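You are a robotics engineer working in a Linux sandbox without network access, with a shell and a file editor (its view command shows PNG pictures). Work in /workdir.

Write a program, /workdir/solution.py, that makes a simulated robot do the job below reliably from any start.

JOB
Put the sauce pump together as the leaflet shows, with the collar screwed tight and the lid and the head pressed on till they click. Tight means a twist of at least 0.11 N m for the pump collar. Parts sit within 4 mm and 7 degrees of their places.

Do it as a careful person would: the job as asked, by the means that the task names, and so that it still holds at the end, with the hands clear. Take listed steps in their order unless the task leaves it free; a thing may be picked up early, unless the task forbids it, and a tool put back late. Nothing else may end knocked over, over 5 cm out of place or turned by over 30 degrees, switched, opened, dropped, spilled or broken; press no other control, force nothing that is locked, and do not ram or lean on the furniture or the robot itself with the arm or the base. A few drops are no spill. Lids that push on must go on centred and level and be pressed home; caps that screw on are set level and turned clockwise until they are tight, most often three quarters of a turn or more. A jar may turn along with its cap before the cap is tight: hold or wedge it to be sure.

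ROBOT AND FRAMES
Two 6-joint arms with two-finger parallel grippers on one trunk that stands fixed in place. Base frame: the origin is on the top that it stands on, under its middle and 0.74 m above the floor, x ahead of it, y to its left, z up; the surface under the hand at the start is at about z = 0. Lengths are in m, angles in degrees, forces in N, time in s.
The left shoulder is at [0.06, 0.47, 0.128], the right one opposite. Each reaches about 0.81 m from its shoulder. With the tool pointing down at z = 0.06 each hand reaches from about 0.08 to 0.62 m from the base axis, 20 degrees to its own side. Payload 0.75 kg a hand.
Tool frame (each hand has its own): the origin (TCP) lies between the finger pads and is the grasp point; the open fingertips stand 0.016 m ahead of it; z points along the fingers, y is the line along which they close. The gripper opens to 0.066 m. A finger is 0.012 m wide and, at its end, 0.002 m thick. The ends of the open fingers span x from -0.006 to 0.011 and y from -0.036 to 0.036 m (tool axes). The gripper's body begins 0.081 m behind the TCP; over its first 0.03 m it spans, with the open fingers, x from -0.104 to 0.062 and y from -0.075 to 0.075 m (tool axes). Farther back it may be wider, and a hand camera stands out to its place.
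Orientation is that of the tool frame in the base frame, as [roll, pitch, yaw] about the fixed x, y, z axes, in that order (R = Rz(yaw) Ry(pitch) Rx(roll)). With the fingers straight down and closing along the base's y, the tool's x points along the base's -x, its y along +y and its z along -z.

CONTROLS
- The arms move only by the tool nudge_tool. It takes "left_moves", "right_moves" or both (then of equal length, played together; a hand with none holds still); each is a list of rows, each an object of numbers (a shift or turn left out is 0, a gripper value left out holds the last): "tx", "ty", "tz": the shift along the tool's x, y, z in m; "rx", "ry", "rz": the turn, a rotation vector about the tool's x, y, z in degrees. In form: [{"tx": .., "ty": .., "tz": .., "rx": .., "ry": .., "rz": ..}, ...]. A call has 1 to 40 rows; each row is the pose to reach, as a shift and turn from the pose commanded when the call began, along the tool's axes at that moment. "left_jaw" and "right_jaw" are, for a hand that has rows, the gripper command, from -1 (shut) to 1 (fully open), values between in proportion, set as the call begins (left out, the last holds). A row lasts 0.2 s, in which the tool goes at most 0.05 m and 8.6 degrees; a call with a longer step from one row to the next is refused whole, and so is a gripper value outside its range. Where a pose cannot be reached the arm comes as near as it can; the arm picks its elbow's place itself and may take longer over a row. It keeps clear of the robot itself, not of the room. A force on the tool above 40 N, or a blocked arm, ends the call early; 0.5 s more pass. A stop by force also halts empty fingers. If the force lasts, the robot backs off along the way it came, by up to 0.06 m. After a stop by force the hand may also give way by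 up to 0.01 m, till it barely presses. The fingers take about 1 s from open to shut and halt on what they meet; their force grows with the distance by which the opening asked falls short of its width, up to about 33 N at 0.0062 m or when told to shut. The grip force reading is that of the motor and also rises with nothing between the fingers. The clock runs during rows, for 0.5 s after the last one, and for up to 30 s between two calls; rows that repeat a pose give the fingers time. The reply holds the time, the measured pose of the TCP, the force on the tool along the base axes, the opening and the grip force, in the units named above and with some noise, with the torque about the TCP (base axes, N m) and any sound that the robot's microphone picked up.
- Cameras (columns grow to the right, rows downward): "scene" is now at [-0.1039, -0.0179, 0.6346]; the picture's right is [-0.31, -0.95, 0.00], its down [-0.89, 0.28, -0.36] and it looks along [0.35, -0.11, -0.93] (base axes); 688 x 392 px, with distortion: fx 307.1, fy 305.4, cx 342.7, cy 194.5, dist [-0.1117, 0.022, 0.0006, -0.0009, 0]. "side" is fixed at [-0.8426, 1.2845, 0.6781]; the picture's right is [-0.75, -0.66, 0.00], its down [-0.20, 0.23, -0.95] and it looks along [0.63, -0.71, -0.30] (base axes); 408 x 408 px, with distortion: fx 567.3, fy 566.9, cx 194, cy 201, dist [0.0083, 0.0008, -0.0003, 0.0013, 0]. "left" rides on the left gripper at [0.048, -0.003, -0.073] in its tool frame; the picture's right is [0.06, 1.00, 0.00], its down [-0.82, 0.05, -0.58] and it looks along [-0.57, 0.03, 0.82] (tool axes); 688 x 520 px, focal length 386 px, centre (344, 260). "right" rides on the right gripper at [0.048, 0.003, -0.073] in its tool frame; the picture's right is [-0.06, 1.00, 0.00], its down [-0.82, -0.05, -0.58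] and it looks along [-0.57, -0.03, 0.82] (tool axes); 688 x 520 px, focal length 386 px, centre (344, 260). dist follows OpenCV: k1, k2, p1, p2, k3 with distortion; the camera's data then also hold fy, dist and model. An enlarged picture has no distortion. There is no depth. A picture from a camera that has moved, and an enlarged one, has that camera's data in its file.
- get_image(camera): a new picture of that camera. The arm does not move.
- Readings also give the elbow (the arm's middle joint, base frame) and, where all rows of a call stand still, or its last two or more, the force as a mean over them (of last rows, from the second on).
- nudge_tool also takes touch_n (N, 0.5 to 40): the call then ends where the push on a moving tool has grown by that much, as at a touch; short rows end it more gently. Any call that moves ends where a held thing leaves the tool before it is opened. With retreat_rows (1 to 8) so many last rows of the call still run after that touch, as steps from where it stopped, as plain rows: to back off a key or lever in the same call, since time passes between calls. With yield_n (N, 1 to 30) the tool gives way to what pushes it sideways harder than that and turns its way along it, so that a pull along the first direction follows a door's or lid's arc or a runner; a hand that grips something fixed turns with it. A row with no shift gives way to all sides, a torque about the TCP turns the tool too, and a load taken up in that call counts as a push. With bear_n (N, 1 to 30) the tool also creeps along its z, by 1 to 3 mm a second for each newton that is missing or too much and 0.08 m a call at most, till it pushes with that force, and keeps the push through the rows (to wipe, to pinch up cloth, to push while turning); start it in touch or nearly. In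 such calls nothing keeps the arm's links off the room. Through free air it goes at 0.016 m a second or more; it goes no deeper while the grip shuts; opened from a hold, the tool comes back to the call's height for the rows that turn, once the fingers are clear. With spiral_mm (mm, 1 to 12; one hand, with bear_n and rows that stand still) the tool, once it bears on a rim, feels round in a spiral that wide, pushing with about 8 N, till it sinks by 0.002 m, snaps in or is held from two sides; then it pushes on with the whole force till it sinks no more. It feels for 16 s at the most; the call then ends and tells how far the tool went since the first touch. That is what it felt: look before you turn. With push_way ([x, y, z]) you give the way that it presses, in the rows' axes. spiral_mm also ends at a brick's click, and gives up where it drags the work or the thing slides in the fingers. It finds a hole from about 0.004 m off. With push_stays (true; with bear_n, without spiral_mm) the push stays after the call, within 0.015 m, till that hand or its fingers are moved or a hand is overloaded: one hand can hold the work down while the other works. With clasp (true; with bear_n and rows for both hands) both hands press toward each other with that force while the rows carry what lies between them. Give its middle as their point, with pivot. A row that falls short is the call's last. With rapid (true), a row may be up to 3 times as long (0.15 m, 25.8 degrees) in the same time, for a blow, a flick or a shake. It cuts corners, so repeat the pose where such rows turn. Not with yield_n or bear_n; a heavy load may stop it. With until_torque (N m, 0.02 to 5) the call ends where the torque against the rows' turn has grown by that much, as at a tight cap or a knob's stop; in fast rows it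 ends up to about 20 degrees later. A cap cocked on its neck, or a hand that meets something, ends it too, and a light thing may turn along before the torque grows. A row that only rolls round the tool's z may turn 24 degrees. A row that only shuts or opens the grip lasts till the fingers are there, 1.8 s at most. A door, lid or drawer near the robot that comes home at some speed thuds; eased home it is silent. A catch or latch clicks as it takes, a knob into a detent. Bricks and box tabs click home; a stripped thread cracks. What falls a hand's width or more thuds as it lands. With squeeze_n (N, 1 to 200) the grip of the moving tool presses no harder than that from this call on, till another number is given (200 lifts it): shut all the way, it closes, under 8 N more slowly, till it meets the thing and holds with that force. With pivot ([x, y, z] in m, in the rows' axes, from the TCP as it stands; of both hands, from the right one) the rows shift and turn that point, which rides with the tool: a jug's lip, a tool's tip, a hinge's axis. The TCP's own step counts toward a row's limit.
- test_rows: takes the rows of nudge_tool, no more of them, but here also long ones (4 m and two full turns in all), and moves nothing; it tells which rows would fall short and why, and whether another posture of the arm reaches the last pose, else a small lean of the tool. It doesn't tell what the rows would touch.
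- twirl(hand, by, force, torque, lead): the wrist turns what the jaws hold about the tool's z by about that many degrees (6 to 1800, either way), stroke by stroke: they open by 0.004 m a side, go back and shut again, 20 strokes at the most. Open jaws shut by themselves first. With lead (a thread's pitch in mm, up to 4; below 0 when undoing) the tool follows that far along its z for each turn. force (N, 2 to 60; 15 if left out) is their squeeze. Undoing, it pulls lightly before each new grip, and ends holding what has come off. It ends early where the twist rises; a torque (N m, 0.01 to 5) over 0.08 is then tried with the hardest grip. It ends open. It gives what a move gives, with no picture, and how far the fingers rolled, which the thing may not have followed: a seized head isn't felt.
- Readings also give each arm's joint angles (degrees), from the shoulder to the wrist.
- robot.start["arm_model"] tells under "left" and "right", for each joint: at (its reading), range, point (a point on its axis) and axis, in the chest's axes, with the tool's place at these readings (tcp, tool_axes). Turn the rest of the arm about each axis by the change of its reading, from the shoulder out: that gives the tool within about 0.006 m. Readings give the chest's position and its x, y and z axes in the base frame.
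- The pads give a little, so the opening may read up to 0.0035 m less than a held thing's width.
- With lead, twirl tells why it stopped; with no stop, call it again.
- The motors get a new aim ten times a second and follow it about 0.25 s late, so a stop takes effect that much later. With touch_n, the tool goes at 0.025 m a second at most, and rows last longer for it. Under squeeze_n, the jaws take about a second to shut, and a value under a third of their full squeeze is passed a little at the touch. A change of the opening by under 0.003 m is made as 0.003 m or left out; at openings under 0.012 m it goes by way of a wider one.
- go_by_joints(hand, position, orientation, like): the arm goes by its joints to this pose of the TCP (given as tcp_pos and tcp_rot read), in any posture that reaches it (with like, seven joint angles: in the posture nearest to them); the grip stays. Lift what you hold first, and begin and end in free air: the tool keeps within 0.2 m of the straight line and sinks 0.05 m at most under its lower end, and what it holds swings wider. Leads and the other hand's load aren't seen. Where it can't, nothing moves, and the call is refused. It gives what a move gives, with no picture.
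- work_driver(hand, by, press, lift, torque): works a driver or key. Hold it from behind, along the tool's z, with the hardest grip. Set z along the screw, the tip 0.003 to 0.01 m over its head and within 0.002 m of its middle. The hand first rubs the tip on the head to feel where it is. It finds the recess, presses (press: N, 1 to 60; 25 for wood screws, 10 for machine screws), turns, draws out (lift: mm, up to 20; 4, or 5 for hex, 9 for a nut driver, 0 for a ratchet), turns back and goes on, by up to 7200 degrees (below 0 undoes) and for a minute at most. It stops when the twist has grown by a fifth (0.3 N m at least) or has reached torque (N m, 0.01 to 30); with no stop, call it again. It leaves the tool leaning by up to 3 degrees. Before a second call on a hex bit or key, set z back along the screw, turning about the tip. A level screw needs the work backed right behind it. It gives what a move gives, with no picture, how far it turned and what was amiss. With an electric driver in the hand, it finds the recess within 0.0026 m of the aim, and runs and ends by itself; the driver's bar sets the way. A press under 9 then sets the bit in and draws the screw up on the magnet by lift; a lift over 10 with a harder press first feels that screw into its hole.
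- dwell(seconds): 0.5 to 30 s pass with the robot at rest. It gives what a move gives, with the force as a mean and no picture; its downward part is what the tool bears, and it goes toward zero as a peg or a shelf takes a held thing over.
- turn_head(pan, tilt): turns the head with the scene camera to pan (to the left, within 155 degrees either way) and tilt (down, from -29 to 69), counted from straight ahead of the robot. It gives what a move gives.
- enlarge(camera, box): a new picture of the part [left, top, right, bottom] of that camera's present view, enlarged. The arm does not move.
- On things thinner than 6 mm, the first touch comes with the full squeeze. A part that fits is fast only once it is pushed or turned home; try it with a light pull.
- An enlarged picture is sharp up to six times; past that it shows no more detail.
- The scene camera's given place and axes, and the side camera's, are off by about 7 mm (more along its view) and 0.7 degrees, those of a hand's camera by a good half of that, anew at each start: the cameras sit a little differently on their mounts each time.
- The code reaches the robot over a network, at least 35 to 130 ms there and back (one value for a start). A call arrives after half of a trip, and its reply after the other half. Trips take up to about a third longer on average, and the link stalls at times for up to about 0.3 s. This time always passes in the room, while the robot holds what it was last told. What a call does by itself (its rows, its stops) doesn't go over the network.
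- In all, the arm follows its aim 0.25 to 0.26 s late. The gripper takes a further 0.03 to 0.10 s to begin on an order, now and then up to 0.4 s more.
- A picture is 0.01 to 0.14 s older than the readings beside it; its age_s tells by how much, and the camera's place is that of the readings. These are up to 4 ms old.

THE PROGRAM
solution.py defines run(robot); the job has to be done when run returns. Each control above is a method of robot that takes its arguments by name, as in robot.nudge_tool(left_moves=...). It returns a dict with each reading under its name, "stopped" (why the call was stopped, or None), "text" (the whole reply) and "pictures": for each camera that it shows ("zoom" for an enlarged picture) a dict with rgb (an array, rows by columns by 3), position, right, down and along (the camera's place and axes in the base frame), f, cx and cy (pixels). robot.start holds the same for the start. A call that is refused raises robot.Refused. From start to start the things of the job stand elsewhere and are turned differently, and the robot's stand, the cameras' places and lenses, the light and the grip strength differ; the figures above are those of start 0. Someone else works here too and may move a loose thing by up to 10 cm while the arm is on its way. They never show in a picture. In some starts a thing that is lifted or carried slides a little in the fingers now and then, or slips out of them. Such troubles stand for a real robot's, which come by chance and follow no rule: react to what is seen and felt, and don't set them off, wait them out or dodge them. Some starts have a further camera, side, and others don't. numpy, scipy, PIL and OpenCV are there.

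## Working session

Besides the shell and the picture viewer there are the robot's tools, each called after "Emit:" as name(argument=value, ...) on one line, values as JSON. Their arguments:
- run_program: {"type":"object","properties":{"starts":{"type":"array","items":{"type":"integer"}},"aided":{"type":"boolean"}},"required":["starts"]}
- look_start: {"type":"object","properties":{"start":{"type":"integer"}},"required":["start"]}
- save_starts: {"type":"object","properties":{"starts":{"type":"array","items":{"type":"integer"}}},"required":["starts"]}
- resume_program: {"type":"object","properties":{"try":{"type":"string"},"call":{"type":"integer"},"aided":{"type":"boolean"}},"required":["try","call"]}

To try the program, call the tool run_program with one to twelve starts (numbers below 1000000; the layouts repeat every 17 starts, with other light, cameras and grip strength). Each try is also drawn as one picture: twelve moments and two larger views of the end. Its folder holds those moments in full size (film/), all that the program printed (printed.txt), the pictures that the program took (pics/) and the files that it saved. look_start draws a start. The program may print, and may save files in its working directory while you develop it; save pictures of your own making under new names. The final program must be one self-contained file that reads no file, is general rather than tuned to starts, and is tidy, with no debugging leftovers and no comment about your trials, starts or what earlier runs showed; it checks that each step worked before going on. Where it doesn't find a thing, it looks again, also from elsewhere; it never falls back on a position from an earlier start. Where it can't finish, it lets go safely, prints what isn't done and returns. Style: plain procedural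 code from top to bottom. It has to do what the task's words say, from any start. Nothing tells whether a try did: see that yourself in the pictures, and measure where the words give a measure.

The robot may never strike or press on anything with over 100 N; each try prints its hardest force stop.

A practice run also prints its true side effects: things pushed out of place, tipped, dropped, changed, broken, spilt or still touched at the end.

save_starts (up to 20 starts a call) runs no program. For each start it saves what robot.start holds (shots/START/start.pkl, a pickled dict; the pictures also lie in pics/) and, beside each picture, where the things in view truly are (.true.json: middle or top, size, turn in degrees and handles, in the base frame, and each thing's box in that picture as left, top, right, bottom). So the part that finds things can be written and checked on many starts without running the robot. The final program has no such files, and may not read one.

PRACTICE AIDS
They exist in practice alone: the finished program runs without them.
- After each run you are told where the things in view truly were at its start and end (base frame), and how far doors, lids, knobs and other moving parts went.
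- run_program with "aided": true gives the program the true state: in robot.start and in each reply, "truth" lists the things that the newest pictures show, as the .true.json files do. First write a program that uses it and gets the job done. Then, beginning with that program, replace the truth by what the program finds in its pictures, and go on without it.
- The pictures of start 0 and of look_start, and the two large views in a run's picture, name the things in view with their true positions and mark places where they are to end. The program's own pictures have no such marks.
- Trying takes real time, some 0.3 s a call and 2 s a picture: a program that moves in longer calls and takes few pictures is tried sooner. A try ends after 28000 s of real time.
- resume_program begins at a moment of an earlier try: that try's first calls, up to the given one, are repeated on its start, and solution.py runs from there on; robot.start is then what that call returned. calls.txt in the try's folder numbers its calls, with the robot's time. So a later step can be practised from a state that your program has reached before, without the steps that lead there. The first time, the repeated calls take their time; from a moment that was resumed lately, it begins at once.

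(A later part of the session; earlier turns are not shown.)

```bash
cd /workdir && cat src/00_head.py src/10_geometry.py src/30_vision.py
```

```text
"""Puts the sauce pump together: lid, barrel, ball, spring, plunger, collar, head.

Every thing has a shape model whose edges are fitted to the pictures. The fitted poses give the grasps,
the obstacles for the arms and the corrections with which a held part is lined up with its place.
Lengths are in metres and angles in radians, except in tables marked mm or degrees.
"""
import cv2
import numpy as np
from numpy.linalg import inv, norm
from scipy.sparse.csgraph import dijkstra
from scipy.spatial.distance import cdist
from scipy.spatial.transform import Rotation

MM = 0.001
DEG = np.pi / 180
UP = np.array([0.0, 0.0, 1.0])
RNG = np.random.default_rng(0)


class Setback(Exception):
    """A step did not work out and has to be begun again."""


# ---------------------------------------------------------------- poses

FRAMES = {'coil': (None, np.eye(4))}  # name -> (name of the parent or None, pose in the parent)


def pose(place=(0, 0, 0), axes=np.eye(3)):
    place, axes = np.asarray(place, float), np.asarray(axes, float)
    T = np.zeros(np.broadcast_shapes(place.shape[:-1], axes.shape[:-2]) + (4, 4))
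    T[..., :3, :3], T[..., :3, 3], T[..., 3, 3] = axes, place, 1
    return T


def spin(axis, angle):
    """Rotations about the x (0), y (1) or z (2) axis."""
    R = np.zeros(np.shape(angle) + (3, 3))
    i, j = (axis + 1) % 3, (axis + 2) % 3
    R[..., axis, axis] = 1
    R[..., i, i] = R[..., j, j] = np.cos(angle)
    R[..., j, i], R[..., i, j] = np.sin(angle), -np.sin(angle)
    return R


def apply(T, points):
    points = np.asarray(points, float)
    return points @ np.swapaxes(T[..., :3, :3], -1, -2) + (T[..., None, :3, 3] if points.ndim > 1 else T[..., :3, 3])


def unit(v):
    return v / (norm(v, axis=-1, keepdims=True) + 1e-12)


def shifted(T, twist):
    return pose(T[:3, 3] + twist[:3], Rotation.from_rotvec(twist[3:]).as_matrix() @ T[:3, :3])


def twist_between(A, B):
    return np.r_[B[:3, 3] - A[:3, 3], Rotation.from_matrix(B[:3, :3] @ A[:3, :3].T).as_rotvec()]


def lean(T):
    return np.arccos(np.clip(T[2, 2], -1, 1))


def grid(*axes):
    return [a.ravel() for a in np.meshgrid(*axes, indexing='ij')]


def world(name):
    return np.eye(4) if name is None else world(FRAMES[name][0]) @ FRAMES[name][1]


def put(name, T, parent=None):
    FRAMES[name] = parent, inv(world(parent)) @ T


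def ancestry(name):
    return [] if name is None else [name] + ancestry(FRAMES[name][0])


# ---------------------------------------------------------------- shapes

def turned(*profile, at=(0, 0, 0)):
    """A solid of revolution from its outline in (radius, height), in mm."""
    return np.array(at) * MM, np.array(profile) * MM


def cup(outer, inner, height, at):
    return turned((0, 0), (outer, 0), (outer, height), (inner, height), (inner, 0.5), (0, 0.5), at=at)


def peg(radius, height, at):
    return turned((0, 0), (radius, 0), (radius, height - 1), (radius - 1, height), (0, height), at=at)


SOLIDS = {
    'pot': [turned((0, 0), (62.1, 0), (62.1, 12), (48, 18), (48, 118), (45, 118), (45, 18.6), (0, 18.6))],
    'lid': [turned((15, 14), (49, 14), (49, 0), (52.5, 0), (52.5, 18.2), (20, 18.2), (20, 40), (16.8, 40),
                   (15.3, 38), (15, 14))],
    'barrel': [turned((0, 0), (12, 0), (14.6, 3), (14.6, 115.7), (19.5, 115.7), (19.5, 118.6), (14.5, 118.6),
                      (14.5, 130.3), (12.2, 130.3), (11, 128.8), (11, 5), (0, 5))],
    'ball': [turned(*[(6.5 * np.sin(a), -6.5 * np.cos(a)) for a in np.linspace(0, np.pi, 7)])],
    'spring': [turned((0, 0), (10.2, 0), (10.2, 75), (0, 75))],
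    'plunger': [turned((0, 0), (8.8, 0), (10.5, 1.5), (10.5, 24.7), (8.8, 26.2), (6, 26.2), (6, 98.6), (4.6, 100),
                       (0, 100))],
    'collar': [turned((6.75, 32), (20.5, 32), (20.5, 0), (24.8, 0), (24.8, 34), (22.8, 36), (6.75, 36), (6.75, 32))],
    'head': [turned((0, 14), (6.5, 14), (6.5, 0), (10.8, 0), (10.8, 15.8), (19, 15.8), (19, 28), (15, 31), (0, 31))],
    'works board': [cup(19.5, 15.5, 25.8, (60, 40.3, 8)), peg(7, 26.5, (60, -40, 8)), cup(8.5, 5.5, 3, (-50, 40, 8)),
                    cup(15.7, 12.5, 18.8, (-50, -40.3, 8))],
    'cap board': [peg(5.3, 10, (-45, -42, 8))],
    'pole': [turned((0, -20), (57, -20), (57, 25), (28, 60), (24, 520), (0, 520))],
    'left base': [turned((0, 0), (112, 0), (112, 25), (75, 40), (75, 150), (0, 150))],
    'right base': [turned((0, 0), (112, 0), (112, 25), (75, 40), (75, 150), (0, 150))],
}
BOXES = {  # lowest and highest corner
    'works board': np.array([(-110, -80, 0), (110, 80, 8)]) * MM,
    'cap board': np.array([(-125, -80, 0), (125, 80, 8)]) * MM,
    'leaflet': np.array([(0, -210, 0), (2, 210, 297)]) * MM,
}
BOARDS = ('works board', 'cap board')
SHAPES = list({**SOLIDS, **BOXES})
SPOUT = np.c_[np.interp(np.arange(11), [0, 8, 10], [21, 57.6, 63.9]), np.zeros(11),
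              np.interp(np.arange(11), [0, 8, 10], [21.9, 20.9, 9])] * MM
SPOUT_RADIUS = 4.4 * MM
COIL = np.linspace(-5.5, 5.5, 11 * 14)
HELIX = np.c_[9.45 * np.cos(2 * np.pi * COIL), 9.45 * np.sin(2 * np.pi * COIL),
              np.interp(COIL, [-5.5, -4.5, 4.5, 5.5], [1.1, 2.6, 72.4, 73.9])] * MM


def skin(name):
    """Points that cover the outside of a thing."""
    if name in BOXES:
        return np.c_[tuple(grid(*[np.linspace(a, b, 2 + int((b - a) / 0.04)) for a, b in BOXES[name].T]))]
    points = [SPOUT] if name == 'head' else []
    _, profile = SOLIDS[name][0]
    for a, b in zip(profile, profile[1:]):
        for r, z in np.linspace(a, b, 2 + int(norm(b - a) / 0.02)) if b[1] > a[1] else ():
            angle = np.linspace(0, 2 * np.pi, 6 + int(r / 0.004), endpoint=False)
            points.append(np.c_[r * np.cos(angle), r * np.sin(angle), np.full(len(angle), z)])
    return np.vstack(points)


SKIN = {name: skin(name) for name in SHAPES}
MIDDLE = {name: (SKIN[name].min(0) + SKIN[name].max(0)) / 2 for name in SHAPES}
SIZE = {name: norm(SKIN[name] - MIDDLE[name], axis=1).max() for name in SHAPES}


def present(skip=()):
    return [name for name in SHAPES if name in FRAMES and name not in skip]


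def middle_of(name):
    return apply(world(name), MIDDLE[name])


def family(name):
    """The things that a frame carries, with itself if it is a thing."""
    return [other for other in present() if name in ancestry(other)]


def solid_distance(profile, P):
    """Signed distance of points from a solid of revolution."""
    a, d = profile[:-1], np.diff(profile, axis=0)
    r, z = np.hypot(P[:, :1], P[:, 1:2]) - a[:, 0], P[:, 2:] - a[:, 1]
    t = np.clip((r * d[:, 0] + z * d[:, 1]) / (d * d).sum(1), 0, 1)
    crossed = ((z >= 0) != (z >= d[:, 1])) & (r < z * d[:, 0] / (d[:, 1] + 1e-12))
    return np.hypot(r - t * d[:, 0], z - t * d[:, 1]).min(1) * (1 - 2 * (crossed.sum(1) % 2))


def thing_distance(name, P):
    """Signed distance of points from a thing, both in its own frame; the slab of a board is left out."""
    distance = np.full(len(P), 1.0)
    for at, profile in SOLIDS.get(name, ()):
        distance = np.minimum(distance, solid_distance(profile, P - at))
    if name == 'head':
        distance = np.minimum(distance, cdist(P, SPOUT).min(1) - SPOUT_RADIUS)
    return box_distance(BOXES[name], P) if name == 'leaflet' else distance


def box_distance(box, P):
    out = np.maximum(box[0] - P, P - box[1])
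    return norm(out.clip(0), axis=-1) + out.max(-1).clip(None, 0)


def floor_distance(P):
    """Distance of points from the table and the boards on it."""
    distance = P[..., 2]
    for name in set(BOARDS) & set(FRAMES):
        distance = np.minimum(distance, box_distance(BOXES[name], apply(inv(world(name)), P)))
    return distance


def solid_hides(profile, P, eye):
    (r0, z0), (r1, z1) = profile[:-1].T, profile[1:].T
    flat, d = np.abs(z1 - z0) < 1e-6, eye - P
    with np.errstate(all='ignore'):
        t = (z0 - P[:, 2:]) / d[:, 2:]
        r = np.hypot(P[:, :1] + t * d[:, :1], P[:, 1:2] + t * d[:, 1:2])
        hit = flat & (t > 1e-4) & (t < 1) & ((r - r0) * (r - r1) < 0)
        slope = (r1 - r0) / (z1 - z0)
        m, n = r0 + slope * (P[:, 2:] - z0), slope * d[:, 2:]
        a, b, c = ((u[:, :2] * v[:, :2]).sum(1, keepdims=True) - w for u, v, w in
                   ((d, d, n * n), (P, d, m * n), (P, P, m * m)))
        for sign in (1, -1):
            t = (sign * np.sqrt(b * b - a * c) - b) / a
            z = P[:, 2:] + t * d[:, 2:]
            hit |= ~flat & (t > 1e-4) & (t < 1) & ((z - z0) * (z - z1) < 0)
    return hit.any(1)


def box_hides(box, P, eye):
    t = (box[:, None] - P) / (eye - P + 1e-12)
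    return t.min(0).max(1).clip(0) < t.max(0).min(1).clip(None, 1)


def line_distance(centres, P, eye):
    """Distance of each centre (last axis) from the lines between the points and the eye."""
    d, c = P - eye, centres - eye
    length2, dot = (d * d).sum(-1)[..., None], d @ np.swapaxes(c, -1, -2)
    t = np.clip(dot / length2, 0, 1)
    return np.sqrt(np.abs((c * c).sum(-1)[..., None, :] - 2 * t * dot + t * t * length2))


def hidden(P, eye, skip=(), arms=None):
    """Which points a thing or an arm hides from the eye; by default the arms are taken as they are now."""
    out = np.zeros(len(P), bool)
    for name in present(skip):
        T = world(name)
        near = ~out & (line_distance(apply(T, MIDDLE[name][None]), P, eye)[:, 0] < SIZE[name] + 0.005)
        if near.any():
            local, source = apply(inv(T), P[near]), apply(inv(T), eye)
            hits = [solid_hides(profile, local - at, source - at) for at, profile in SOLIDS.get(name, ())]
            if name in BOXES:
                hits.append(box_hides(BOXES[name], local, source))
            if name == 'head':
                hits.append((line_distance(SPOUT, local, source) < SPOUT_RADIUS).any(1))
            out[near] = np.any(hits, 0)
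    for centres, radii in arms or [arm_now(hand) for hand in ARMS if hand not in skip]:
        radii = np.where(norm(centres - eye, axis=1) < radii + 0.012, 0, radii + 0.0015)
        out[~out] = (line_distance(centres, P[~out], eye) < radii).any(1)
    return out


# ---------------------------------------------------------------- fitting shapes to pictures

FINGER_LINES = np.array([[(9.28, 33, 15.6), (-0.8, 33, 15.68)], [(-0.8, 33, 15.68), (-10.2, 33, -40)],
                         [(9.28, 33, 15.6), (19.16, 33, -25)], [(9.28, 34.3, 15.6), (19.5, 44.84, -25)]]) * MM


def solid_edges(at, profile, eye, spacing):
    eye, steps = eye - at, np.diff(profile, axis=0)
    normals = unit(steps[:, ::-1] * [1, -1])
    rows = []
    for i, (r, z) in enumerate(profile[:-1]):
        step = max(spacing * norm(eye - z * UP), MM)
        if r > 0:
            angle = np.linspace(0, 2 * np.pi, max(8, int(2 * np.pi * r / step)), endpoint=False)
            n = unit(normals[i] + normals[i - 1])
            rows.append(np.broadcast_arrays(angle, r, 0, z, 0, 1, 0, n[0], 0, n[1]))
        n, count = normals[i], int(norm(steps[i] * [1, norm(eye[:2]) / norm(eye)]) / step)
        cosine = (n @ profile[i] - n[1] * eye[2]) / (n[0] * norm(eye[:2]) + 1e-9)
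        if n[0] > 0.2 and abs(cosine) < 1 and count:
            t = (np.arange(count) + 0.5) / count
            for sign in (1, -1):
                angle = np.arctan2(eye[1], eye[0]) + sign * np.arccos(cosine)
                rows.append(np.broadcast_arrays(angle, r + t * steps[i, 0], 0, z + t * steps[i, 1],
                                                steps[i, 0], 0, steps[i, 1], n[0], 0, n[1]))
    rows = np.hstack(rows).T
    out = rows[:, 1:].reshape(-1, 3, 3) @ spin(2, -rows[:, 0])
    out[:, 0] += at
    return out


def wire_edges(line, radius, eye):
    middle, along = (line[1:] + line[:-1]) / 2, np.diff(line, axis=0)
    side = unit(np.cross(along, eye - middle))
    return np.vstack([np.stack([middle + s * radius * side, along, 3 * s * side], 1) for s in (1, -1)])


def line_edges(lines, middle, step):
    rows = []
    for a, b in lines:
        points = np.linspace(a, b, int(norm(b - a) / step) + 2)[1:-1]
        rows.append(np.stack(np.broadcast_arrays(points, b - a, np.sign((a + b) / 2 - middle)), 1))
    return np.vstack(rows)


def ball_edges(sight):
    """The silhouette of the shiny ball and, while it lies on the table, the horizon that it mirrors."""
    angle = np.linspace(0, 2 * np.pi, 40, endpoint=False)
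    level = np.c_[np.cos(angle), np.sin(angle), 0 * angle]
    across = unit(np.cross(sight, (0.3, 0.5, 0.1)))
    curves = [level[:, :2] @ [across, np.cross(sight, across)]]
    if FRAMES['ball'][0] is None:
        curves.append(unit(level + sight))
    return np.vstack([np.stack([6.5 * MM * n, np.roll(n, 1, 0) - np.roll(n, -1, 0), n], 1) for n in curves])


def edges(name, eye, spacing):
    """Place, direction and outward normal of points on the creases and the silhouette of a thing, an angle apart."""
    step = max(spacing * norm(eye), MM)
    if name in SIDE:
        return line_edges(np.vstack([FINGER_LINES, FINGER_LINES * [1, -1, 1]]), 0, step)
    if name == 'spring':
        return wire_edges(apply(world('coil'), HELIX), 0.7 * MM, eye)
    if name == 'ball':
        return ball_edges(unit(eye))
    rows = [solid_edges(at, profile, eye, spacing) for at, profile in SOLIDS.get(name, ())]
    if name == 'head':
        rows.append(wire_edges(np.linspace(SPOUT[:-1], SPOUT[1:], 3, False, axis=1).reshape(-1, 3), SPOUT_RADIUS, eye))
    if name in BOXES:
        corners = np.c_[tuple(grid(*BOXES[name].T))]
        lines = [(corners[i], corners[i | bit]) for i in range(8) for bit in (1, 2, 4) if not i & bit]
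        rows.append(line_edges(lines, BOXES[name].mean(0), 2 * step))
    return np.vstack(rows)


def make_view(rgb, f, centre, camera):
    smooth = cv2.GaussianBlur(16 * np.sqrt(rgb.astype(np.float32) + 6), (0, 0), 1.0)
    gx, gy = (cv2.Sobel(smooth, cv2.CV_32F, dx, 1 - dx, ksize=1, scale=0.5) for dx in (1, 0))
    xx, xy, yy = (cv2.transform(a * b, np.ones((1, 3))) for a, b in ((gx, gx), (gx, gy), (gy, gy)))
    power = xx + yy
    floor = 14 * max(1.0, float(np.median(power[::4, ::4])))
    way = (cv2.phase(xx - yy, 2 * xy) * (24 / np.pi)).astype(np.uint8) % 48
    return dict(rgb=rgb, f=f, centre=np.array(centre) - 0.5, camera=camera, smooth=smooth, way=way,
                strength=power / (power + floor), size=np.array(rgb.shape[1::-1]))


def view_of(picture, camera):
    return make_view(picture['rgb'], picture['f'], (picture['cx'], picture['cy']), camera)


def project(view, P):
    local = apply(inv(world(view['camera'])), P)
    return view['f'] * local[..., :2] / local[..., 2:].clip(0.01) + view['centre']


def unproject(view, pixels, height):
    """Where the rays through the pixels come down to a height."""
    T = world(view['camera'])
    rays = np.c_[(pixels - view['centre']) / view['f'], np.ones(len(pixels))] @ T[:3, :3].T
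    return T[:3, 3] + rays * (height - T[2, 3]) / rays[:, 2:].clip(None, -0.02)


def outline(view, name, spacing=6, skip=()):
    """The edge points of a thing that should show in the view: places, pixels and pixel normals."""
    T, eye = world(name), world(view['camera'])[:3, 3]
    rows = edges(name, apply(inv(T), eye), spacing / view['f']) @ T[:3, :3].T
    P = rows[:, 0] + T[:3, 3]
    pixels = project(view, P)
    shown = np.all((pixels > 3) & (pixels < view['size'] - 4), 1)
    if name not in SIDE:
        shown[shown] = ~hidden((P + 0.0003 * rows[:, 2])[shown], eye, ('spring', 'ball', *skip), view.get('arms'))
    along = unit(project(view, P + 1e-4 * unit(rows[:, 1])) - pixels)
    return P[shown], pixels[shown], along[shown, ::-1] * [1, -1]


def free_outline(view, name, spacing=6):
    """The outline of a thing with what it carries, as if nothing else stood in the way."""
    outlines = [outline(view, other, spacing, set(FRAMES) - set(family(name))) for other in family(name)]
    return [np.vstack(column) for column in zip(*outlines)]


def share_in_sight(view, name):
    return sum(len(outline(view, other)[0]) for other in family(name)) / (len(free_outline(view, name)[0]) + 1)


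def sensitivity(view, name, P, free):
    """How the pixels of points on a thing move when the free frames move by their doubt."""
    T = world(view['camera'])
    local = apply(inv(T), P)
    A = view['f'] / local[:, 2:, None] * (T[:3, :2].T - local[:, :2, None] / local[:, 2:, None] * T[:3, 2])
    blocks = []
    for frame, doubt in free.items():
        sign = (frame in ancestry(name)) - (frame in ancestry(view['camera']))
        blocks.append(sign * np.dstack([A, np.cross((P - world(frame)[:3, 3])[:, None], A)]) @ doubt)
    return np.dstack(blocks)


def window(image, corner, size, shrink):
    """A part of an image, shrunk, with zeros where it passes the border."""
    part = cv2.warpAffine(image, np.c_[np.eye(2), -corner], [int(s * shrink) for s in size], flags=cv2.INTER_NEAREST)
    return cv2.resize(part, [int(s) for s in size], interpolation=cv2.INTER_AREA) if shrink > 1 else part


def edge_maps(view, corner, size, shrink):
    """For each of twelve directions, how much edge runs across it in a window of the view."""
    way, strength = (window(view[key], corner, size * shrink, 1) for key in ('way', 'strength'))
    gain = np.cos((np.arange(256) + 0.5) * np.pi / 48 - np.arange(12)[:, None] * np.pi / 12) ** 24 - 0.12
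    return [cv2.resize(cv2.LUT(way, g) * strength, [int(s) for s in size], interpolation=cv2.INTER_AREA)
            for g in gain.astype(np.float32)]


def soften(maps, blur):
    return np.sqrt(np.stack([cv2.GaussianBlur(m, (0, 0), blur) for m in maps]).clip(0) + 0.005)


def direction_of(normals):
    return np.round(np.arctan2(normals[:, 1], normals[:, 0]) * 12 / np.pi).astype(int) % 12


def search(view, pixels, normals, J):
    """The step, in units of doubt, that lays the points best on edges; found from coarse to fine."""
    pick = RNG.permutation(len(pixels))[:200]
    pixels, ways, J = pixels[pick], direction_of(normals[pick]), J[pick].reshape(-1, J.shape[2])
    _, spread, basis = np.linalg.svd(J / np.sqrt(len(pick)), full_matrices=False)
    if spread[0] < 2:
        return np.zeros(J.shape[1])
    spread, basis = spread[spread > 0.5], basis[spread > 0.5]
    corner = (pixels.min(0) - 4 * spread[0] - 8).clip(-8).astype(int)
    size = (np.minimum(pixels.max(0) + 4 * spread[0], view['size']) + 8 - corner).astype(int) // 2
    maps, moves = edge_maps(view, corner, size, 2), (basis @ J.T).astype(np.float32)
    blur = max(1.6, spread[0] / 10)
    steps = RNG.normal(size=(3000, len(spread))) * 1.3 * (spread > blur)
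    steps[0] = 0
    while True:
        soft = soften(maps, blur / 2)
        at = (pixels - corner + 0.5).astype(np.float32) + (steps.astype(np.float32) @ moves).reshape(len(steps), -1, 2)
        column, row = (at / 2).astype(np.int32).clip(0, size - 1).transpose(2, 0, 1)
        score = soft[ways, row, column].mean(1)
        best = steps[np.argsort(0.004 * (steps ** 2).sum(1) - score / score.max())[:30]]
        if blur < 1.5:
            return best[0] @ basis
        jitter = RNG.normal(size=(900, len(spread))) * np.minimum(0.8 * blur / spread, 0.5)
        jitter[::30] = 0
        steps, blur = np.repeat(best, 30, 0) + jitter, 0.65 * blur


def edge_offsets(view, pixels, normals, reach):
    """Offsets of the edges met along each point's normal, and how much each is to be believed."""
    s = np.arange(-reach - 1, reach + 1.25, 0.5)
    strips = []
    for side in (-2, 0, 2):
        at = pixels[:, None] + side * normals[:, None, ::-1] * [1, -1] + s[:, None] * normals[:, None]
        strips.append(cv2.remap(view['smooth'], at.astype(np.float32), None, cv2.INTER_LINEAR, None, cv2.BORDER_REPLICATE))
    mean = sum(strips) / 3
    slope = norm(mean[:, 2:] - mean[:, :-2], axis=2)
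    askew = norm(strips[0] - strips[2], axis=2)[:, 2:-2] / 4
    left, middle, right = slope[:, :-2], slope[:, 1:-1], slope[:, 2:]
    offset = s[2:-2] + 0.25 * np.clip((left - right) / np.minimum(left - 2 * middle + right, -1e-6), -1, 1)
    peak = (middle >= left) & (middle > right) & (middle > 1.2)
    return offset, peak * middle ** 2 / (middle ** 2 + 12 + 6 * askew ** 2)


def model(view, names, free):
    rows = [(name, *outline(view, name)) for name in names]
    return (np.vstack([row[2] for row in rows]), np.vstack([row[3] for row in rows]),
            np.vstack([sensitivity(view, name, P, free) for name, P, _, _ in rows]))


def refine(models, tolerance, pull, information):
    """One round of robust least squares on (view, pixels, normals, sensitivity); gives step, information, matches."""
    found = [edge_offsets(view, pixels, normals, int(3 * tolerance + 1)) for view, pixels, normals, _ in models]
    offset, belief = (np.vstack(column) for column in zip(*found))
    J = np.vstack([np.einsum('ij,ijk->ik', normals, J) for _, _, normals, J in models])
    step = np.zeros(J.shape[1])
    for _ in range(6):
        weight = belief * np.exp(-0.5 * ((offset - (J @ step)[:, None]) / tolerance) ** 2)
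        weight /= (weight.sum(1, keepdims=True) + 0.15) * (2 * tolerance) ** 2
        total = information + J.T @ (J * weight.sum(1, keepdims=True))
        step = np.linalg.solve(total, J.T @ (weight * offset).sum(1) + pull)
    match = (belief * np.exp(-0.5 * ((offset - (J @ step)[:, None]) / 1.2) ** 2)).max(1)
    return step, total, [part.mean() for part in np.split(match, np.cumsum([len(m[1]) for m in models])[:-1])]


def fit(views, groups, doubts, information=None):
    """Moves frames till the groups of things lie on their edges in all views.

    doubts gives for each frame that may move how far off it may be, as (mm, degrees) along and about its
    parent's axes; information is what an earlier fit of the same frames has left. The result tells for each view
    and group what share of its edges was found (NaN if it is out of sight), and the information that is left now.
    """
    free = {name: np.kron(np.eye(2), world(FRAMES[name][0])[:3, :3]) * np.r_[np.ones(3) * mm * MM, np.ones(3) * deg * DEG]
            for name, (mm, deg) in sorted(doubts.items(), key=lambda item: len(ancestry(item[0])))}
    start = {name: FRAMES[name] for name in free}

    def move_to(x):
        for name, step in zip(free, x.reshape(-1, 6)):
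            FRAMES[name] = start[name]
            put(name, shifted(world(name), free[name] @ step), start[name][0])
        return x

    x = np.zeros(6 * len(free))
    prior = information = np.eye(len(x)) if information is None else information
    quality, pairs = np.full((len(views), len(groups)), np.nan), []
    for i, j in np.ndindex(quality.shape):
        pixels, normals, J = model(views[i], groups[j], free)
        if len(pixels) < 15:
            continue
        before, root, total = x, np.linalg.cholesky(inv(information)), information
        x, quality[i, j] = move_to(x + root @ search(views[i], pixels, normals, J @ root)), 0
        for tolerance in (2.5, 1.4):
            found = views[i], *model(views[i], groups[j], free)
            if len(found[1]):
                step, total, (quality[i, j],) = refine([found], tolerance, information @ (before - x), information)
                x = move_to(x + step)
        if quality[i, j] > 0.2:
            information, pairs = total, pairs + [(i, j)]
        else:
            x = move_to(before)
    for tolerance in (1.1, 0.7):
        models = {(i, j): (views[i], *model(views[i], groups[j], free)) for i, j in pairs}
        models = {pair: found for pair, found in models.items() if len(found[1])}
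        if models:
            step, information, quality[tuple(zip(*models))] = refine(list(models.values()), tolerance, -prior @ x, prior)
            x = move_to(x + step)
    return quality, information
```

```bash
cd /workdir && cat src/40_find.py src/60_look.py
```

```text
# ---------------------------------------------------------------- finding things

COLOUR = {'leaflet': 'white', 'works board': 'grey', 'cap board': 'grey', 'pot': 'white', 'lid': 'black',
          'collar': 'brown', 'head': 'brown', 'barrel': 'white', 'plunger': 'red or white', 'spring': 'glint',
          'ball': 'sparkle'}
FLAT = ('leaflet', *BOARDS, 'pot')
WALL = 0.61
LIKE_ENOUGH = 0.25
LIKE_FROM_NEAR = 0.33
MISSED = {}  # part -> the places where it was believed to be and was not


def back_wall():
    return world('leaflet')[0, 3] + 0.19 if 'leaflet' in FRAMES else 0.6


def ramp(value, zero, one):
    return np.clip((value - zero) / (one - zero), 0, 1)


def colour_maps(view):
    """How well each pixel suits each colour, judged against the wood of the table around it."""
    if 'colours' not in view:
        red, green, blue = cv2.split(np.log(cv2.GaussianBlur(view['rgb'], (0, 0), 1.0).astype(np.float32) + 8))
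        warm, yellow = red - green, green - blue
        wood = (warm > 0.1) & (yellow > 0.2) & (green > np.log(50))
        wood[0, 0] = True
        warm, yellow = warm - np.median(warm[wood]), yellow - np.median(yellow[wood])
        wood = (wood & (np.abs(warm) < 0.09) & (np.abs(yellow) < 0.12)).astype(np.float32)
        total, weight = (cv2.GaussianBlur(cv2.resize(m, (64, 48), interpolation=cv2.INTER_AREA), (0, 0), 3)
                         for m in (green * wood, wood))
        light = green - cv2.resize((total + 1e-3 * total.mean()) / (weight + 1e-3 * weight.mean() + 1e-12), view['size'])
        plain = ramp(warm + yellow, -0.2, -0.4) * view['rgb'].any(2)
        corners = np.sqrt(cv2.cornerMinEigenVal(cv2.cvtColor(view['smooth'], cv2.COLOR_RGB2GRAY), 5).clip(0))
        table, patches = np.zeros_like(wood), cv2.findNonZero(cv2.erode(wood, np.ones((7, 7))))
        if patches is not None:
            cv2.fillConvexPoly(table, cv2.convexHull(patches), 1)
        white = plain * ramp(light, -0.15, 0.15)
        view['colours'] = {
            'white': white, 'red or white': np.maximum(white, ramp(warm, 0.35, 0.6)),
            'black': plain * ramp(light, -0.6, -0.9), 'grey': plain * ramp(light, 0.15, -0.05) * ramp(light, -1.0, -0.7),
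            'brown': ramp(warm, 0.02, 0.12) * ramp(warm, 0.6, 0.4) * ramp(light, -0.2, -0.45),
            'glint': ramp(corners, 2, 6), 'sparkle': ramp(corners, 3, 8), 'table': table}
    return view['colours']


def colour_of(view, name):
    """How well each pixel suits a thing, or the lid that it carries."""
    return np.max([colour_maps(view)[COLOUR[other]] for other in [name, *family(name)[:2]]], 0)


def resting_axes(name):
    """The ways in which a thing can lie or stand."""
    yaw, flip = spin(2, np.arange(0, 360, 12) * DEG), spin(1, np.array([0, np.pi]))
    side = yaw @ spin(1, np.pi / 2)
    return {'leaflet': spin(2, np.arange(-16, 17, 4) * DEG) @ spin(1, 30 * DEG),
            'works board': spin(2, np.arange(0, 360, 5) * DEG), 'cap board': spin(2, np.arange(0, 360, 5) * DEG),
            'pot': flip[:1], 'ball': flip[:1], 'lid': flip, 'spring': [flip[0], *side[:15]],
            'collar': [*flip, *side[::2], *yaw[::5] @ spin(1, 14 * DEG)],
            'barrel': [flip[0], *side, *yaw[::2] @ spin(1, 70 * DEG)], 'plunger': [flip[0], *side],
            'head': [*yaw, *yaw @ flip[1], *side @ spin(2, 78 * DEG), *side @ spin(2, -78 * DEG)]}[name]


def rest_on_ray(view, name, axes, pixel):
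    """The pose of a thing that rests on the table or a board with its middle seen at the pixel."""
    points = (SKIN[name] - MIDDLE[name]) @ axes.T
    height = 0.008 * (name == 'leaflet') - points[:, 2].min()
    place = unproject(view, pixel[None], height + 0.008)[0]
    if name in FLAT or floor_distance(place * [1, 1, 0] + 0.009 * UP) > 0.002:
        place = unproject(view, pixel[None], height)[0]
    return pose(place - axes @ MIDDLE[name], axes)


def distance_from_misses(name, P):
    return cdist(P[:, :2], np.array(MISSED[name])[:, :2]).min(1)


def open_ground(view, name):
    """Where the view shows table that no known thing covers, on a coarse grid of pixels."""
    pixels = np.c_[tuple(grid(*[np.arange(2, n, 5) for n in view['size']]))]
    P = unproject(view, pixels, 0.0095)
    far = 1.5 if name == 'leaflet' else back_wall() - 0.02
    free = (np.abs(P[:, 1]) < np.where(P[:, 0] < 0.1, 0.36, WALL - 0.03)) & (P[:, 0] > -0.2) & (P[:, 0] < far)
    free[free] = ~hidden(P[free], world(view['camera'])[:3, 3], () if name == 'ball' else BOARDS)
    if name in FLAT:
        free &= floor_distance(P) > 0.005
    if name in MISSED and view['camera'] == 'scene camera':
        free &= distance_from_misses(name, P) > SIZE[name]
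    free = cv2.erode(free.reshape(len(np.unique(pixels[:, 0])), -1).T.astype(np.float32), np.ones((3, 3)))
    free = cv2.resize(free, view['size'], interpolation=cv2.INTER_NEAREST)
    return free * colour_maps(view)['table'] if view['camera'] == 'scene camera' and name != 'leaflet' else free


def colour_peaks(view, name, colour, count):
    """The pixels around which there is most of the colour, and the size of the thing there in pixels."""
    T = world(view['camera'])
    blur = SIZE[name] * view['f'] / T[2, 3] / 2.5
    shrink = max(1, int(blur / 2))
    amount = cv2.GaussianBlur(window(colour, np.zeros(2), view['size'] // shrink, shrink), (0, 0), blur / shrink)
    rows, columns = np.nonzero((amount == cv2.dilate(amount, np.ones((9, 9)))) & (amount > max(0.03, 0.2 * amount.max())))
    pixels = (np.c_[columns, rows][np.argsort(-amount[rows, columns])[:count]] + 0.5) * shrink
    return zip(pixels, SIZE[name] * view['f'] / (apply(inv(T), unproject(view, pixels, 0.02))[:, 2]))


def guesses(view, name, colour):
    """Scored poses from sliding the outline, in every resting way, about each peak of the colour."""
    found = []
    for peak, radius in colour_peaks(view, name, colour, 6):
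        shrink, reach = max(2, int(radius / 16)), 16
        half = int(1.6 * radius / shrink) + reach + 2
        corner, size = (peak - half * shrink).astype(int), np.array([2 * half] * 2)
        maps = np.concatenate([soften(edge_maps(view, corner, size, shrink), 0.8), [window(colour, corner, size, shrink)]])
        slides = np.lib.stride_tricks.sliding_window_view(maps, (2 * reach + 1,) * 2, (1, 2))

        def mean_over(planes, pixels):
            column, row = (((pixels - corner) / shrink).astype(int) - reach).clip(0, slides.shape[1] - 1).T
            return slides[planes, row, column].mean(0)

        for axes in resting_axes(name):
            put(name, rest_on_ray(view, name, axes, peak))
            _, pixels, normals = free_outline(view, name, radius / 10)
            if len(pixels) > 10:
                inside = project(view, apply(world(name), MIDDLE[name] + 0.8 * (SKIN[name] - MIDDLE[name])))
                score = 2 * mean_over(direction_of(normals), pixels) + mean_over(12, inside)
                offset = (np.array(np.unravel_index(score.argmax(), score.shape))[::-1] - reach) * shrink
                found.append((score.max(), rest_on_ray(view, name, axes, peak + offset)))
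    return [T for _, T in sorted(found, key=lambda guess: -guess[0])]


def gleam(view):
    """Credit, up to about 1, for how much brighter than all around it the ball is, which mirrors the ceiling."""
    place = world('ball')[:3, 3]
    spot = np.c_[tuple(grid(*[np.linspace(-2, 2, 41)] * 2))]
    pixels = project(view, place) + spot * SIZE['ball'] * view['f'] / apply(inv(world(view['camera'])), place)[2]
    column, row = pixels.round().astype(int).clip(0, view['size'] - 1).T
    blue, distance = view['rgb'][row, column, 2] + 10.0, norm(spot, axis=1)
    ratio = np.percentile(blue[distance < 0.9], 95) / np.percentile(blue[(distance > 1.3) & (distance < 2)], 99.5)
    return np.clip(ratio, 0.5, 1.7) / 1.2 - 0.3


def likeness(view, name, quality, colour):
    """The share of edges found, marked down for a wrong colour, for much being hidden, or for a spring seen as a mere ring."""
    if name == 'ball':
        quality *= gleam(view)
    if name == 'spring':
        quality *= ramp(norm(unit(apply(inv(world(name)), world(view['camera'])[:3, 3]))[:2]), 0, 0.3)
    column, row = project(view, apply(world(name), MIDDLE[name] + 0.7 * (SKIN[name] - MIDDLE[name]))).astype(int).clip(
        0, view['size'] - 1).T
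    return np.nan_to_num(quality) * ramp(share_in_sight(view, name), 0, 0.7) * ramp(colour[row, column].mean(), -0.1, 0.3)


def lower_to_floor(view, name):
    """Slides a thing along its line of sight till it rests on the table or, if it is small, on a board."""
    T = world(name)
    ray = unit(apply(T, MIDDLE[name]) - world(view['camera'])[:3, 3])
    for _ in range(3):
        P = apply(T, SKIN[name])
        T = pose(ray * (P[:, 2] - 0.008 * (name == 'leaflet') if name in FLAT else floor_distance(P)).min()) @ T
    put(name, T)


def best_fit(view, name, poses, doubt, colour):
    """Fits a thing from each of the poses and keeps the best; gives its likeness."""
    results = [(0, pose())]
    for T in poses:
        put(name, T)
        quality = fit([view], [family(name)], {name: doubt})[0][0, 0]
        results.append((likeness(view, name, quality, colour), world(name)))
    score, T = max(results, key=lambda result: result[0])
    put(name, T)
    return score


def find(view, name):
    """Searches the whole view for a thing, with what it carries, and tells whether it was found."""
    before, colour = dict(FRAMES), colour_of(view, name)
    put(name, pose(-UP))
    colour = colour * open_ground(view, name)
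    doubt = ((6, 6, 6), (0, 0, 2.5)) if name in FLAT else (3, 0 if name == 'ball' else 6)
    score = best_fit(view, name, guesses(view, name, colour)[:6], doubt, colour)
    if name == 'spring' and score:
        score = best_fit(view, name, world(name) @ pose(axes=spin(2, np.arange(8) * np.pi / 4)), (2, 4), colour)
    lower_to_floor(view, name)
    if name not in FLAT and score:
        score = best_fit(view, name, [world(name)], ((1, 1, 0.3), 0 if name == 'ball' else 3), colour)
    found = score >= (LIKE_ENOUGH if view['camera'] == 'scene camera' else LIKE_FROM_NEAR)
    if not found:
        del FRAMES[name]
        FRAMES.update(before)
    return found


def forget(name):
    MISSED.setdefault(name, []).append(middle_of(name))
    del FRAMES[name]


# ---------------------------------------------------------------- looking

LENSES = {}  # camera -> its frame, focal length, centre and size
CUBE = np.c_[tuple(grid(*[(-1, 1)] * 3))]
SIGHT = unit(np.array([-0.3, 0, 0.954]))  # in the tool's axes: where a hand's camera sees past the fingers
# How far a thing may have gone unnoticed, as (mm, degrees): the pot, a loose part, a held part along the tool's axes.
SHIFTED = (1.5, 1.5, 0), 0
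LOOSE = (2.5, 2.5, 0.7), 3
IN_FINGERS = (1.5, 0.3, 1.5), (0.7, 3, 0.7)
SEEN = 0.3  # the share of its edges that a thing shows at the least when it is where it was fitted
WELL_SEEN = 0.45


def camera_pose(picture):
    axes = np.c_[picture['right'], picture['down'], picture['along']]
    return pose(picture['position'], Rotation.from_matrix(axes).as_matrix())


def get_ready(robot):
    """Sets up the frames of the robot, and finds where each hand's camera sits from the fingers that it sees."""
    put('pole', pose(axes=spin(1, -11 * DEG)))
    for hand in SIDE:
        put(hand + ' base', pose((0.06, 0.47 * SIDE[hand], 0)))
        ARMS[hand] = dict(errors=np.zeros(15), doubt=np.diag(np.r_[LASTING, PASSING] ** 2), lead=SAG, push=0 * SAG)
    note(robot.turn_head(pan=0, tilt=62))
    for camera in ('scene', *SIDE):
        picture = robot.get_image(camera=camera)['pictures'][camera]
        view = view_of(picture, camera + ' camera')
        LENSES[camera] = {key: view[key] for key in ('camera', 'f', 'centre', 'size')}
        put(view['camera'], camera_pose(picture), camera if camera in SIDE else None)
        if camera in SIDE:
            fit([view], [[camera]], {view['camera']: ((3, 2.5, 4), 0.4)})


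def enlarge(robot, camera, box):
    return robot.enlarge(camera=camera, box=[int(round(side)) for side in box])['pictures']['zoom']


def look(robot, camera, place=(0, 0, 0), reach=10.0):
    """A view of what lies within reach of a place, as large as it will go; by default all that the camera sees."""
    lens = LENSES[camera]
    pixels = project(lens, place + 0.75 * reach * CUBE)
    size = lens['size'] * np.clip((np.ptp(pixels, axis=0) / lens['size']).max(), 0.2, 1)
    corner = np.clip(project(lens, place) - size / 2, 0, lens['size'] - size)
    return view_of(enlarge(robot, camera, np.r_[corner, corner + size]), lens['camera'])


def keep(view):
    """A view that stays good after its camera has moved on."""
    put('earlier ' + view['camera'], world(view['camera']))
    return {**view, 'camera': 'earlier ' + view['camera'], 'arms': [arm_now(hand) for hand in SIDE]}


def overview(robot):
    """One sharp view of the whole table, pieced together from enlarged pictures of the scene camera."""
    f, centre, whole = 850, np.array([850, 420]), np.zeros((1020, 1700, 3), np.uint8)
    for left, top in zip(*grid((64, 395, 230), (58, 160, 262))):
        tile = enlarge(robot, 'scene', (left, top, left + 229, top + 130))
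        scale = f / tile['f']
        warp = np.c_[scale * np.eye(2), centre - scale * np.array([tile['cx'], tile['cy']]) + (scale - 1) / 2]
        cv2.warpAffine(tile['rgb'], warp, whole.shape[1::-1], whole, borderMode=cv2.BORDER_TRANSPARENT)
    return make_view(whole, f, centre, 'scene camera')


def level_scene(view):
    """Corrects the height and the lean of the scene camera by the things that stand flat on the table."""
    flat = [name for name in FLAT[::-1] if name in FRAMES]
    doubts = {name: ((6, 6, 0), (0, 0, 1)) for name in flat}
    fit([view], [[name] for name in flat], {view['camera']: ((0, 0, 10), (0.7, 0.7, 0)), **doubts})


def holder(name):
    return next((hand for hand in SIDE if name in FRAMES and hand in ancestry(name)), None)


def best_of(views, groups, doubts, information, loose=None):
    """The best of several fits, from each view in turn. A loose frame may also be off by four times its doubt."""
    before, results = dict(FRAMES), []
    phases = np.arange(12) * 30 * DEG if loose and groups == [['spring']] else np.zeros(len(views) * (1 + bool(loose)))
    for count, (scale, phase) in enumerate(zip(*grid((1, 4) if loose else 1, phases))):
        FRAMES.update(before)
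        put('coil', world('coil') @ pose(axes=spin(2, phase)))
        wider = {name: [np.array(part) * (scale if name == loose else 1) for part in doubt] for name, doubt in doubts.items()}
        quality, left = fit(np.roll(views, count), groups, wider, information)
        credit = np.mean([gleam(view) for view in views]) if loose == 'ball' else 1
        results.append((credit * np.nansum(quality) - 0.04 * scale, np.roll(quality, -count, 0), left, dict(FRAMES)))
    _, quality, left, frames = max(results, key=lambda result: result[0])
    FRAMES.update(frames)
    return quality.T, left


def turn_to_spout(views):
    """Turns the head, whose body is round, about its own axis if its spout shows clearly better elsewhere."""
    (parent, start), options = FRAMES['head'], []
    for degrees in (0, *range(4, 357, 2)):
        FRAMES['head'], score = (parent, start @ pose(axes=spin(2, degrees * DEG))), 20 * (degrees == 0)
        for view in views:
            P, pixels, normals = outline(view, 'head', 30)
            spout = norm(apply(inv(world('head')), P)[:, :2], axis=1) > 0.02
            if spout.any():
                offset, belief = edge_offsets(view, pixels[spout], normals[spout], 7)
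                score += ((belief * np.exp(-0.5 * (offset / 4) ** 2)).max(1) - 0.3).sum()
        options.append((score, FRAMES['head']))
    FRAMES['head'] = max(options, key=lambda option: option[0])[1]


def observe(views, name, doubt=(0, 0), others=()):
    """Fits the pot, the boards and a thing to fresh views, and learns where the hands are.

    The thing comes last or, if it then shows badly, first; a held thing slides about the point that is gripped.
    The result tells how well each thing showed in each view.
    """
    hands = [hand for hand in SIDE if hand == holder(name) or any(hand in ancestry(view['camera']) for view in views)]
    anchors = [other for other in ('pot', *BOARDS) if other in FRAMES and other != name]
    loose = holder(name) + ' grip' if holder(name) else name
    doubts = {**{anchor: ((1.5, 1.5, 0), (0, 0, 0.5 * (anchor != 'pot'))) for anchor in anchors},
              **{hand: hand_doubt(hand) for hand in hands}, 'scene camera': (0.5, 0.05), **dict(others), loose: doubt}
    stages = [(anchors, [[other for other in family(anchor) if other not in family(name)] for anchor in anchors], None),
              ([name], [family(name)], loose)]
    before, results = dict(FRAMES), []
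    for order in (stages, stages[::-1]):
        FRAMES.update(before)
        shown, information = {}, None
        for names, groups, frame in order:
            quality, information = best_of(views, groups, doubts, information, frame)
            shown.update(zip(names, quality))
        results.append((np.nansum([*shown.values(), 2 * shown[name]]), shown, dict(FRAMES)))
        if not (shown[name] < SEEN).any():
            break
    _, shown, frames = max(results, key=lambda result: result[0])
    FRAMES.update(frames)
    if not (shown[name] > SEEN).any():
        FRAMES[loose] = before[loose]
    for hand in hands:
        learn(hand)
    if name == 'head':
        turn_to_spout(views)
    return {other: np.nan_to_num(quality) for other, quality in shown.items()}


def post_camera(robot, hand, place, distances, elevations, prefer=lambda eyes: 0.0):
    """Takes a hand to where its camera has a clear sight of a place from one of the distances and elevations."""
    distance, elevation, azimuth, roll = grid(distances, np.array(elevations) * DEG, np.arange(0, 360, 12) * DEG,
                                              np.array([-30, 0, 30, 150, 180, 210]) * DEG)
    facing = spin(2, azimuth) @ spin(1, np.pi / 2 + elevation) @ spin(2, roll)
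    eyes = place - distance[:, None] * facing[:, :, 2]
    axes = facing @ spin(1, -np.arcsin(SIGHT[0]))
    cost, q = strain(hand, pose(eyes - axes @ FRAMES[hand + ' camera'][1][:3, 3], axes)[:, None])
    cost = cost + prefer(eyes) + 0.1 * norm(q[:, 0] - ARMS[hand]['q'], axis=1)
    for i in np.argsort(cost)[:np.isfinite(cost).sum()]:
        if clearance(hand, q[i], ARMS[hand]['width'])[0] > 0.025 and not hidden(place[None], eyes[i], (hand, 'pot', *FITS))[0]:
            travel(robot, hand, q[i, 0])
            return True
    return False


def park(robot):
    for hand in sorted(SIDE, key=lambda hand: -world(hand)[2, 3]):
        travel(robot, hand, parked(hand))


def is_there(view, name):
    """Whether a known thing still lies where it did, as far as the view can tell."""
    before = world(name)
    if share_in_sight(view, name) < 0.5:
        return True
    doubt = (1.5, 1.5, 0), 0 if name in ('pot', 'ball') else 1
    if best_fit(view, name, [before], doubt, colour_of(view, name)) < LIKE_ENOUGH:
        put(name, before)
        return False
    return True


def survey(robot):
    """Clears the view and brings the places of all loose things up to date."""
    park(robot)
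    view = overview(robot)
    first = 'pot' not in FRAMES
    loose = [name for name in COLOUR if FRAMES.get(name, (None,))[0] is None]
    lost = [name for name in loose if name not in FRAMES or not is_there(view, name)]
    for name in set(lost) & set(FRAMES) - {'pot', 'leaflet'}:
        del FRAMES[name]
    for name in lost:
        if not find(view, name) and name == 'pot':
            hunt(robot, name)
        if name == 'pot' and first:
            level_scene(view)


def lookouts(hand, spots, lowest):
    """Random postures in which a hand looks down from above a height, each with the spots that it shows well."""
    q = RNG.uniform(np.maximum(LOWEST + 5 * DEG, -1.6), np.minimum(HIGHEST - 5 * DEG, [1.6, 2, 3, 1, 2, 1.6]), (20000, 6))
    tools = forward(hand, q)
    over_table = (tools[:, 0, 3] > 0) & (np.abs(tools[:, 1, 3]) < 0.45)
    q = q[over_table & (np.abs(tools[:, 2, 3] - lowest - 0.04) < 0.04) & (tools[:, 2, 2] < -0.6)][:400]
    posts = []
    for joints in q[clearance(hand, q, FULL_WIDTH) > 0.035][:150]:
        camera = forward(hand, joints) @ FRAMES[hand + ' camera'][1]
        local = apply(inv(camera), spots)
        shown = (norm(local, axis=1) < 0.42) & np.all(np.abs(local[:, :2]) < local[:, 2:] * [0.75, 0.55], 1)
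        centres, radii = arm_spheres(hand, joints, ARMS[hand]['width'])
        shown[shown] = ~hidden(spots[shown], camera[:3, 3], (), [(centres, radii + 3 * MM)])
        posts.append((hand, joints, shown))
    return posts


def hunt(robot, name):
    """Searches for a thing with the hands' cameras, each time from where it is likeliest to show."""
    spots = np.c_[tuple(grid(np.arange(-0.06, back_wall() - 0.04, 0.015), np.arange(-0.52, 0.53, 0.015), 0.016))]
    spots = spots[np.min([thing_distance(other, apply(inv(world(other)), spots)) for other in present()], 0) > 0.005]
    odds = 0.03 + hidden(spots, world('scene camera')[:3, 3], ('leaflet',))
    odds *= np.exp(-(norm(spots - (0.22, 0, 0), axis=1) / 0.4) ** 2)
    if name in MISSED:
        odds += 2 * (distance_from_misses(name, spots) < 0.04)
    posts = [post for hand in SIDE for post in lookouts(hand, spots, 0.26 if name == 'pot' else 0.18)]
    for _ in range(14):
        hand, joints, shown = posts.pop(np.argmax([odds @ post[2] for post in posts]))
        travel(robot, OTHER[hand], parked(OTHER[hand]))
        travel(robot, hand, joints)
        view = look(robot, hand)
        if name != 'pot':
            observe([view], 'pot', SHIFTED)
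        if find(view, name):
            return
        odds[shown] *= 0.15
    raise Setback(f'the {name} is nowhere to be seen')


def read_label(robot):
    """Turns the frame of the pot so that its x axis points through the middle of the label."""
    middle = apply(world('pot'), 0.07 * UP)
    views = [look(robot, 'scene', middle, 0.1)]
    for hand in SIDE:
        side = unit(np.array([0.5, 0.87 * SIDE[hand], 0]))
        post_camera(robot, hand, middle, (0.24, 0.3), (25, 35, 45), lambda eyes: -3 * unit((eyes - middle) * [1, 1, 0]) @ side)
        view = look(robot, hand, middle, 0.16)
        observe([view], 'pot', SHIFTED)
        views.append(keep(view))
        travel(robot, hand, parked(hand))
    put('pot', pose(world('pot')[:3, 3], spin(2, label_direction(views))))


def label_direction(views):
    """The steel mirrors the wood of the table, the label does not: its top edge is a step in colour."""
    angles = np.arange(360) * DEG
    outward = np.c_[np.cos(angles), np.sin(angles), 0 * angles]
    evidence = np.zeros(360)
    for view in views:
        eye, warmth = world(view['camera'])[:3, 3], []
        for height in (0.079, 0.082, 0.089, 0.092):
            P = world('pot')[:3, 3] + 0.048 * outward + height * UP
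            column, row = project(view, P).round().astype(int).clip(0, view['size'] - 1).T
            red, green, _ = view['smooth'][row, column].T
            warmth.append(red / green)
        facing = (outward * unit(eye - P)).sum(1) * ~hidden(P + 0.001 * outward - 0.007 * UP, eye, SIDE)
        evidence += ramp(facing, 0.15, 0.5) * (ramp(np.array([-1, -1, 1, 1]) @ warmth / 2, 0.01, 0.06) - 0.5)
    return angles[((np.cos(angles[:, None] - angles) > np.cos(44.5 * DEG)) @ evidence).argmax()]
```

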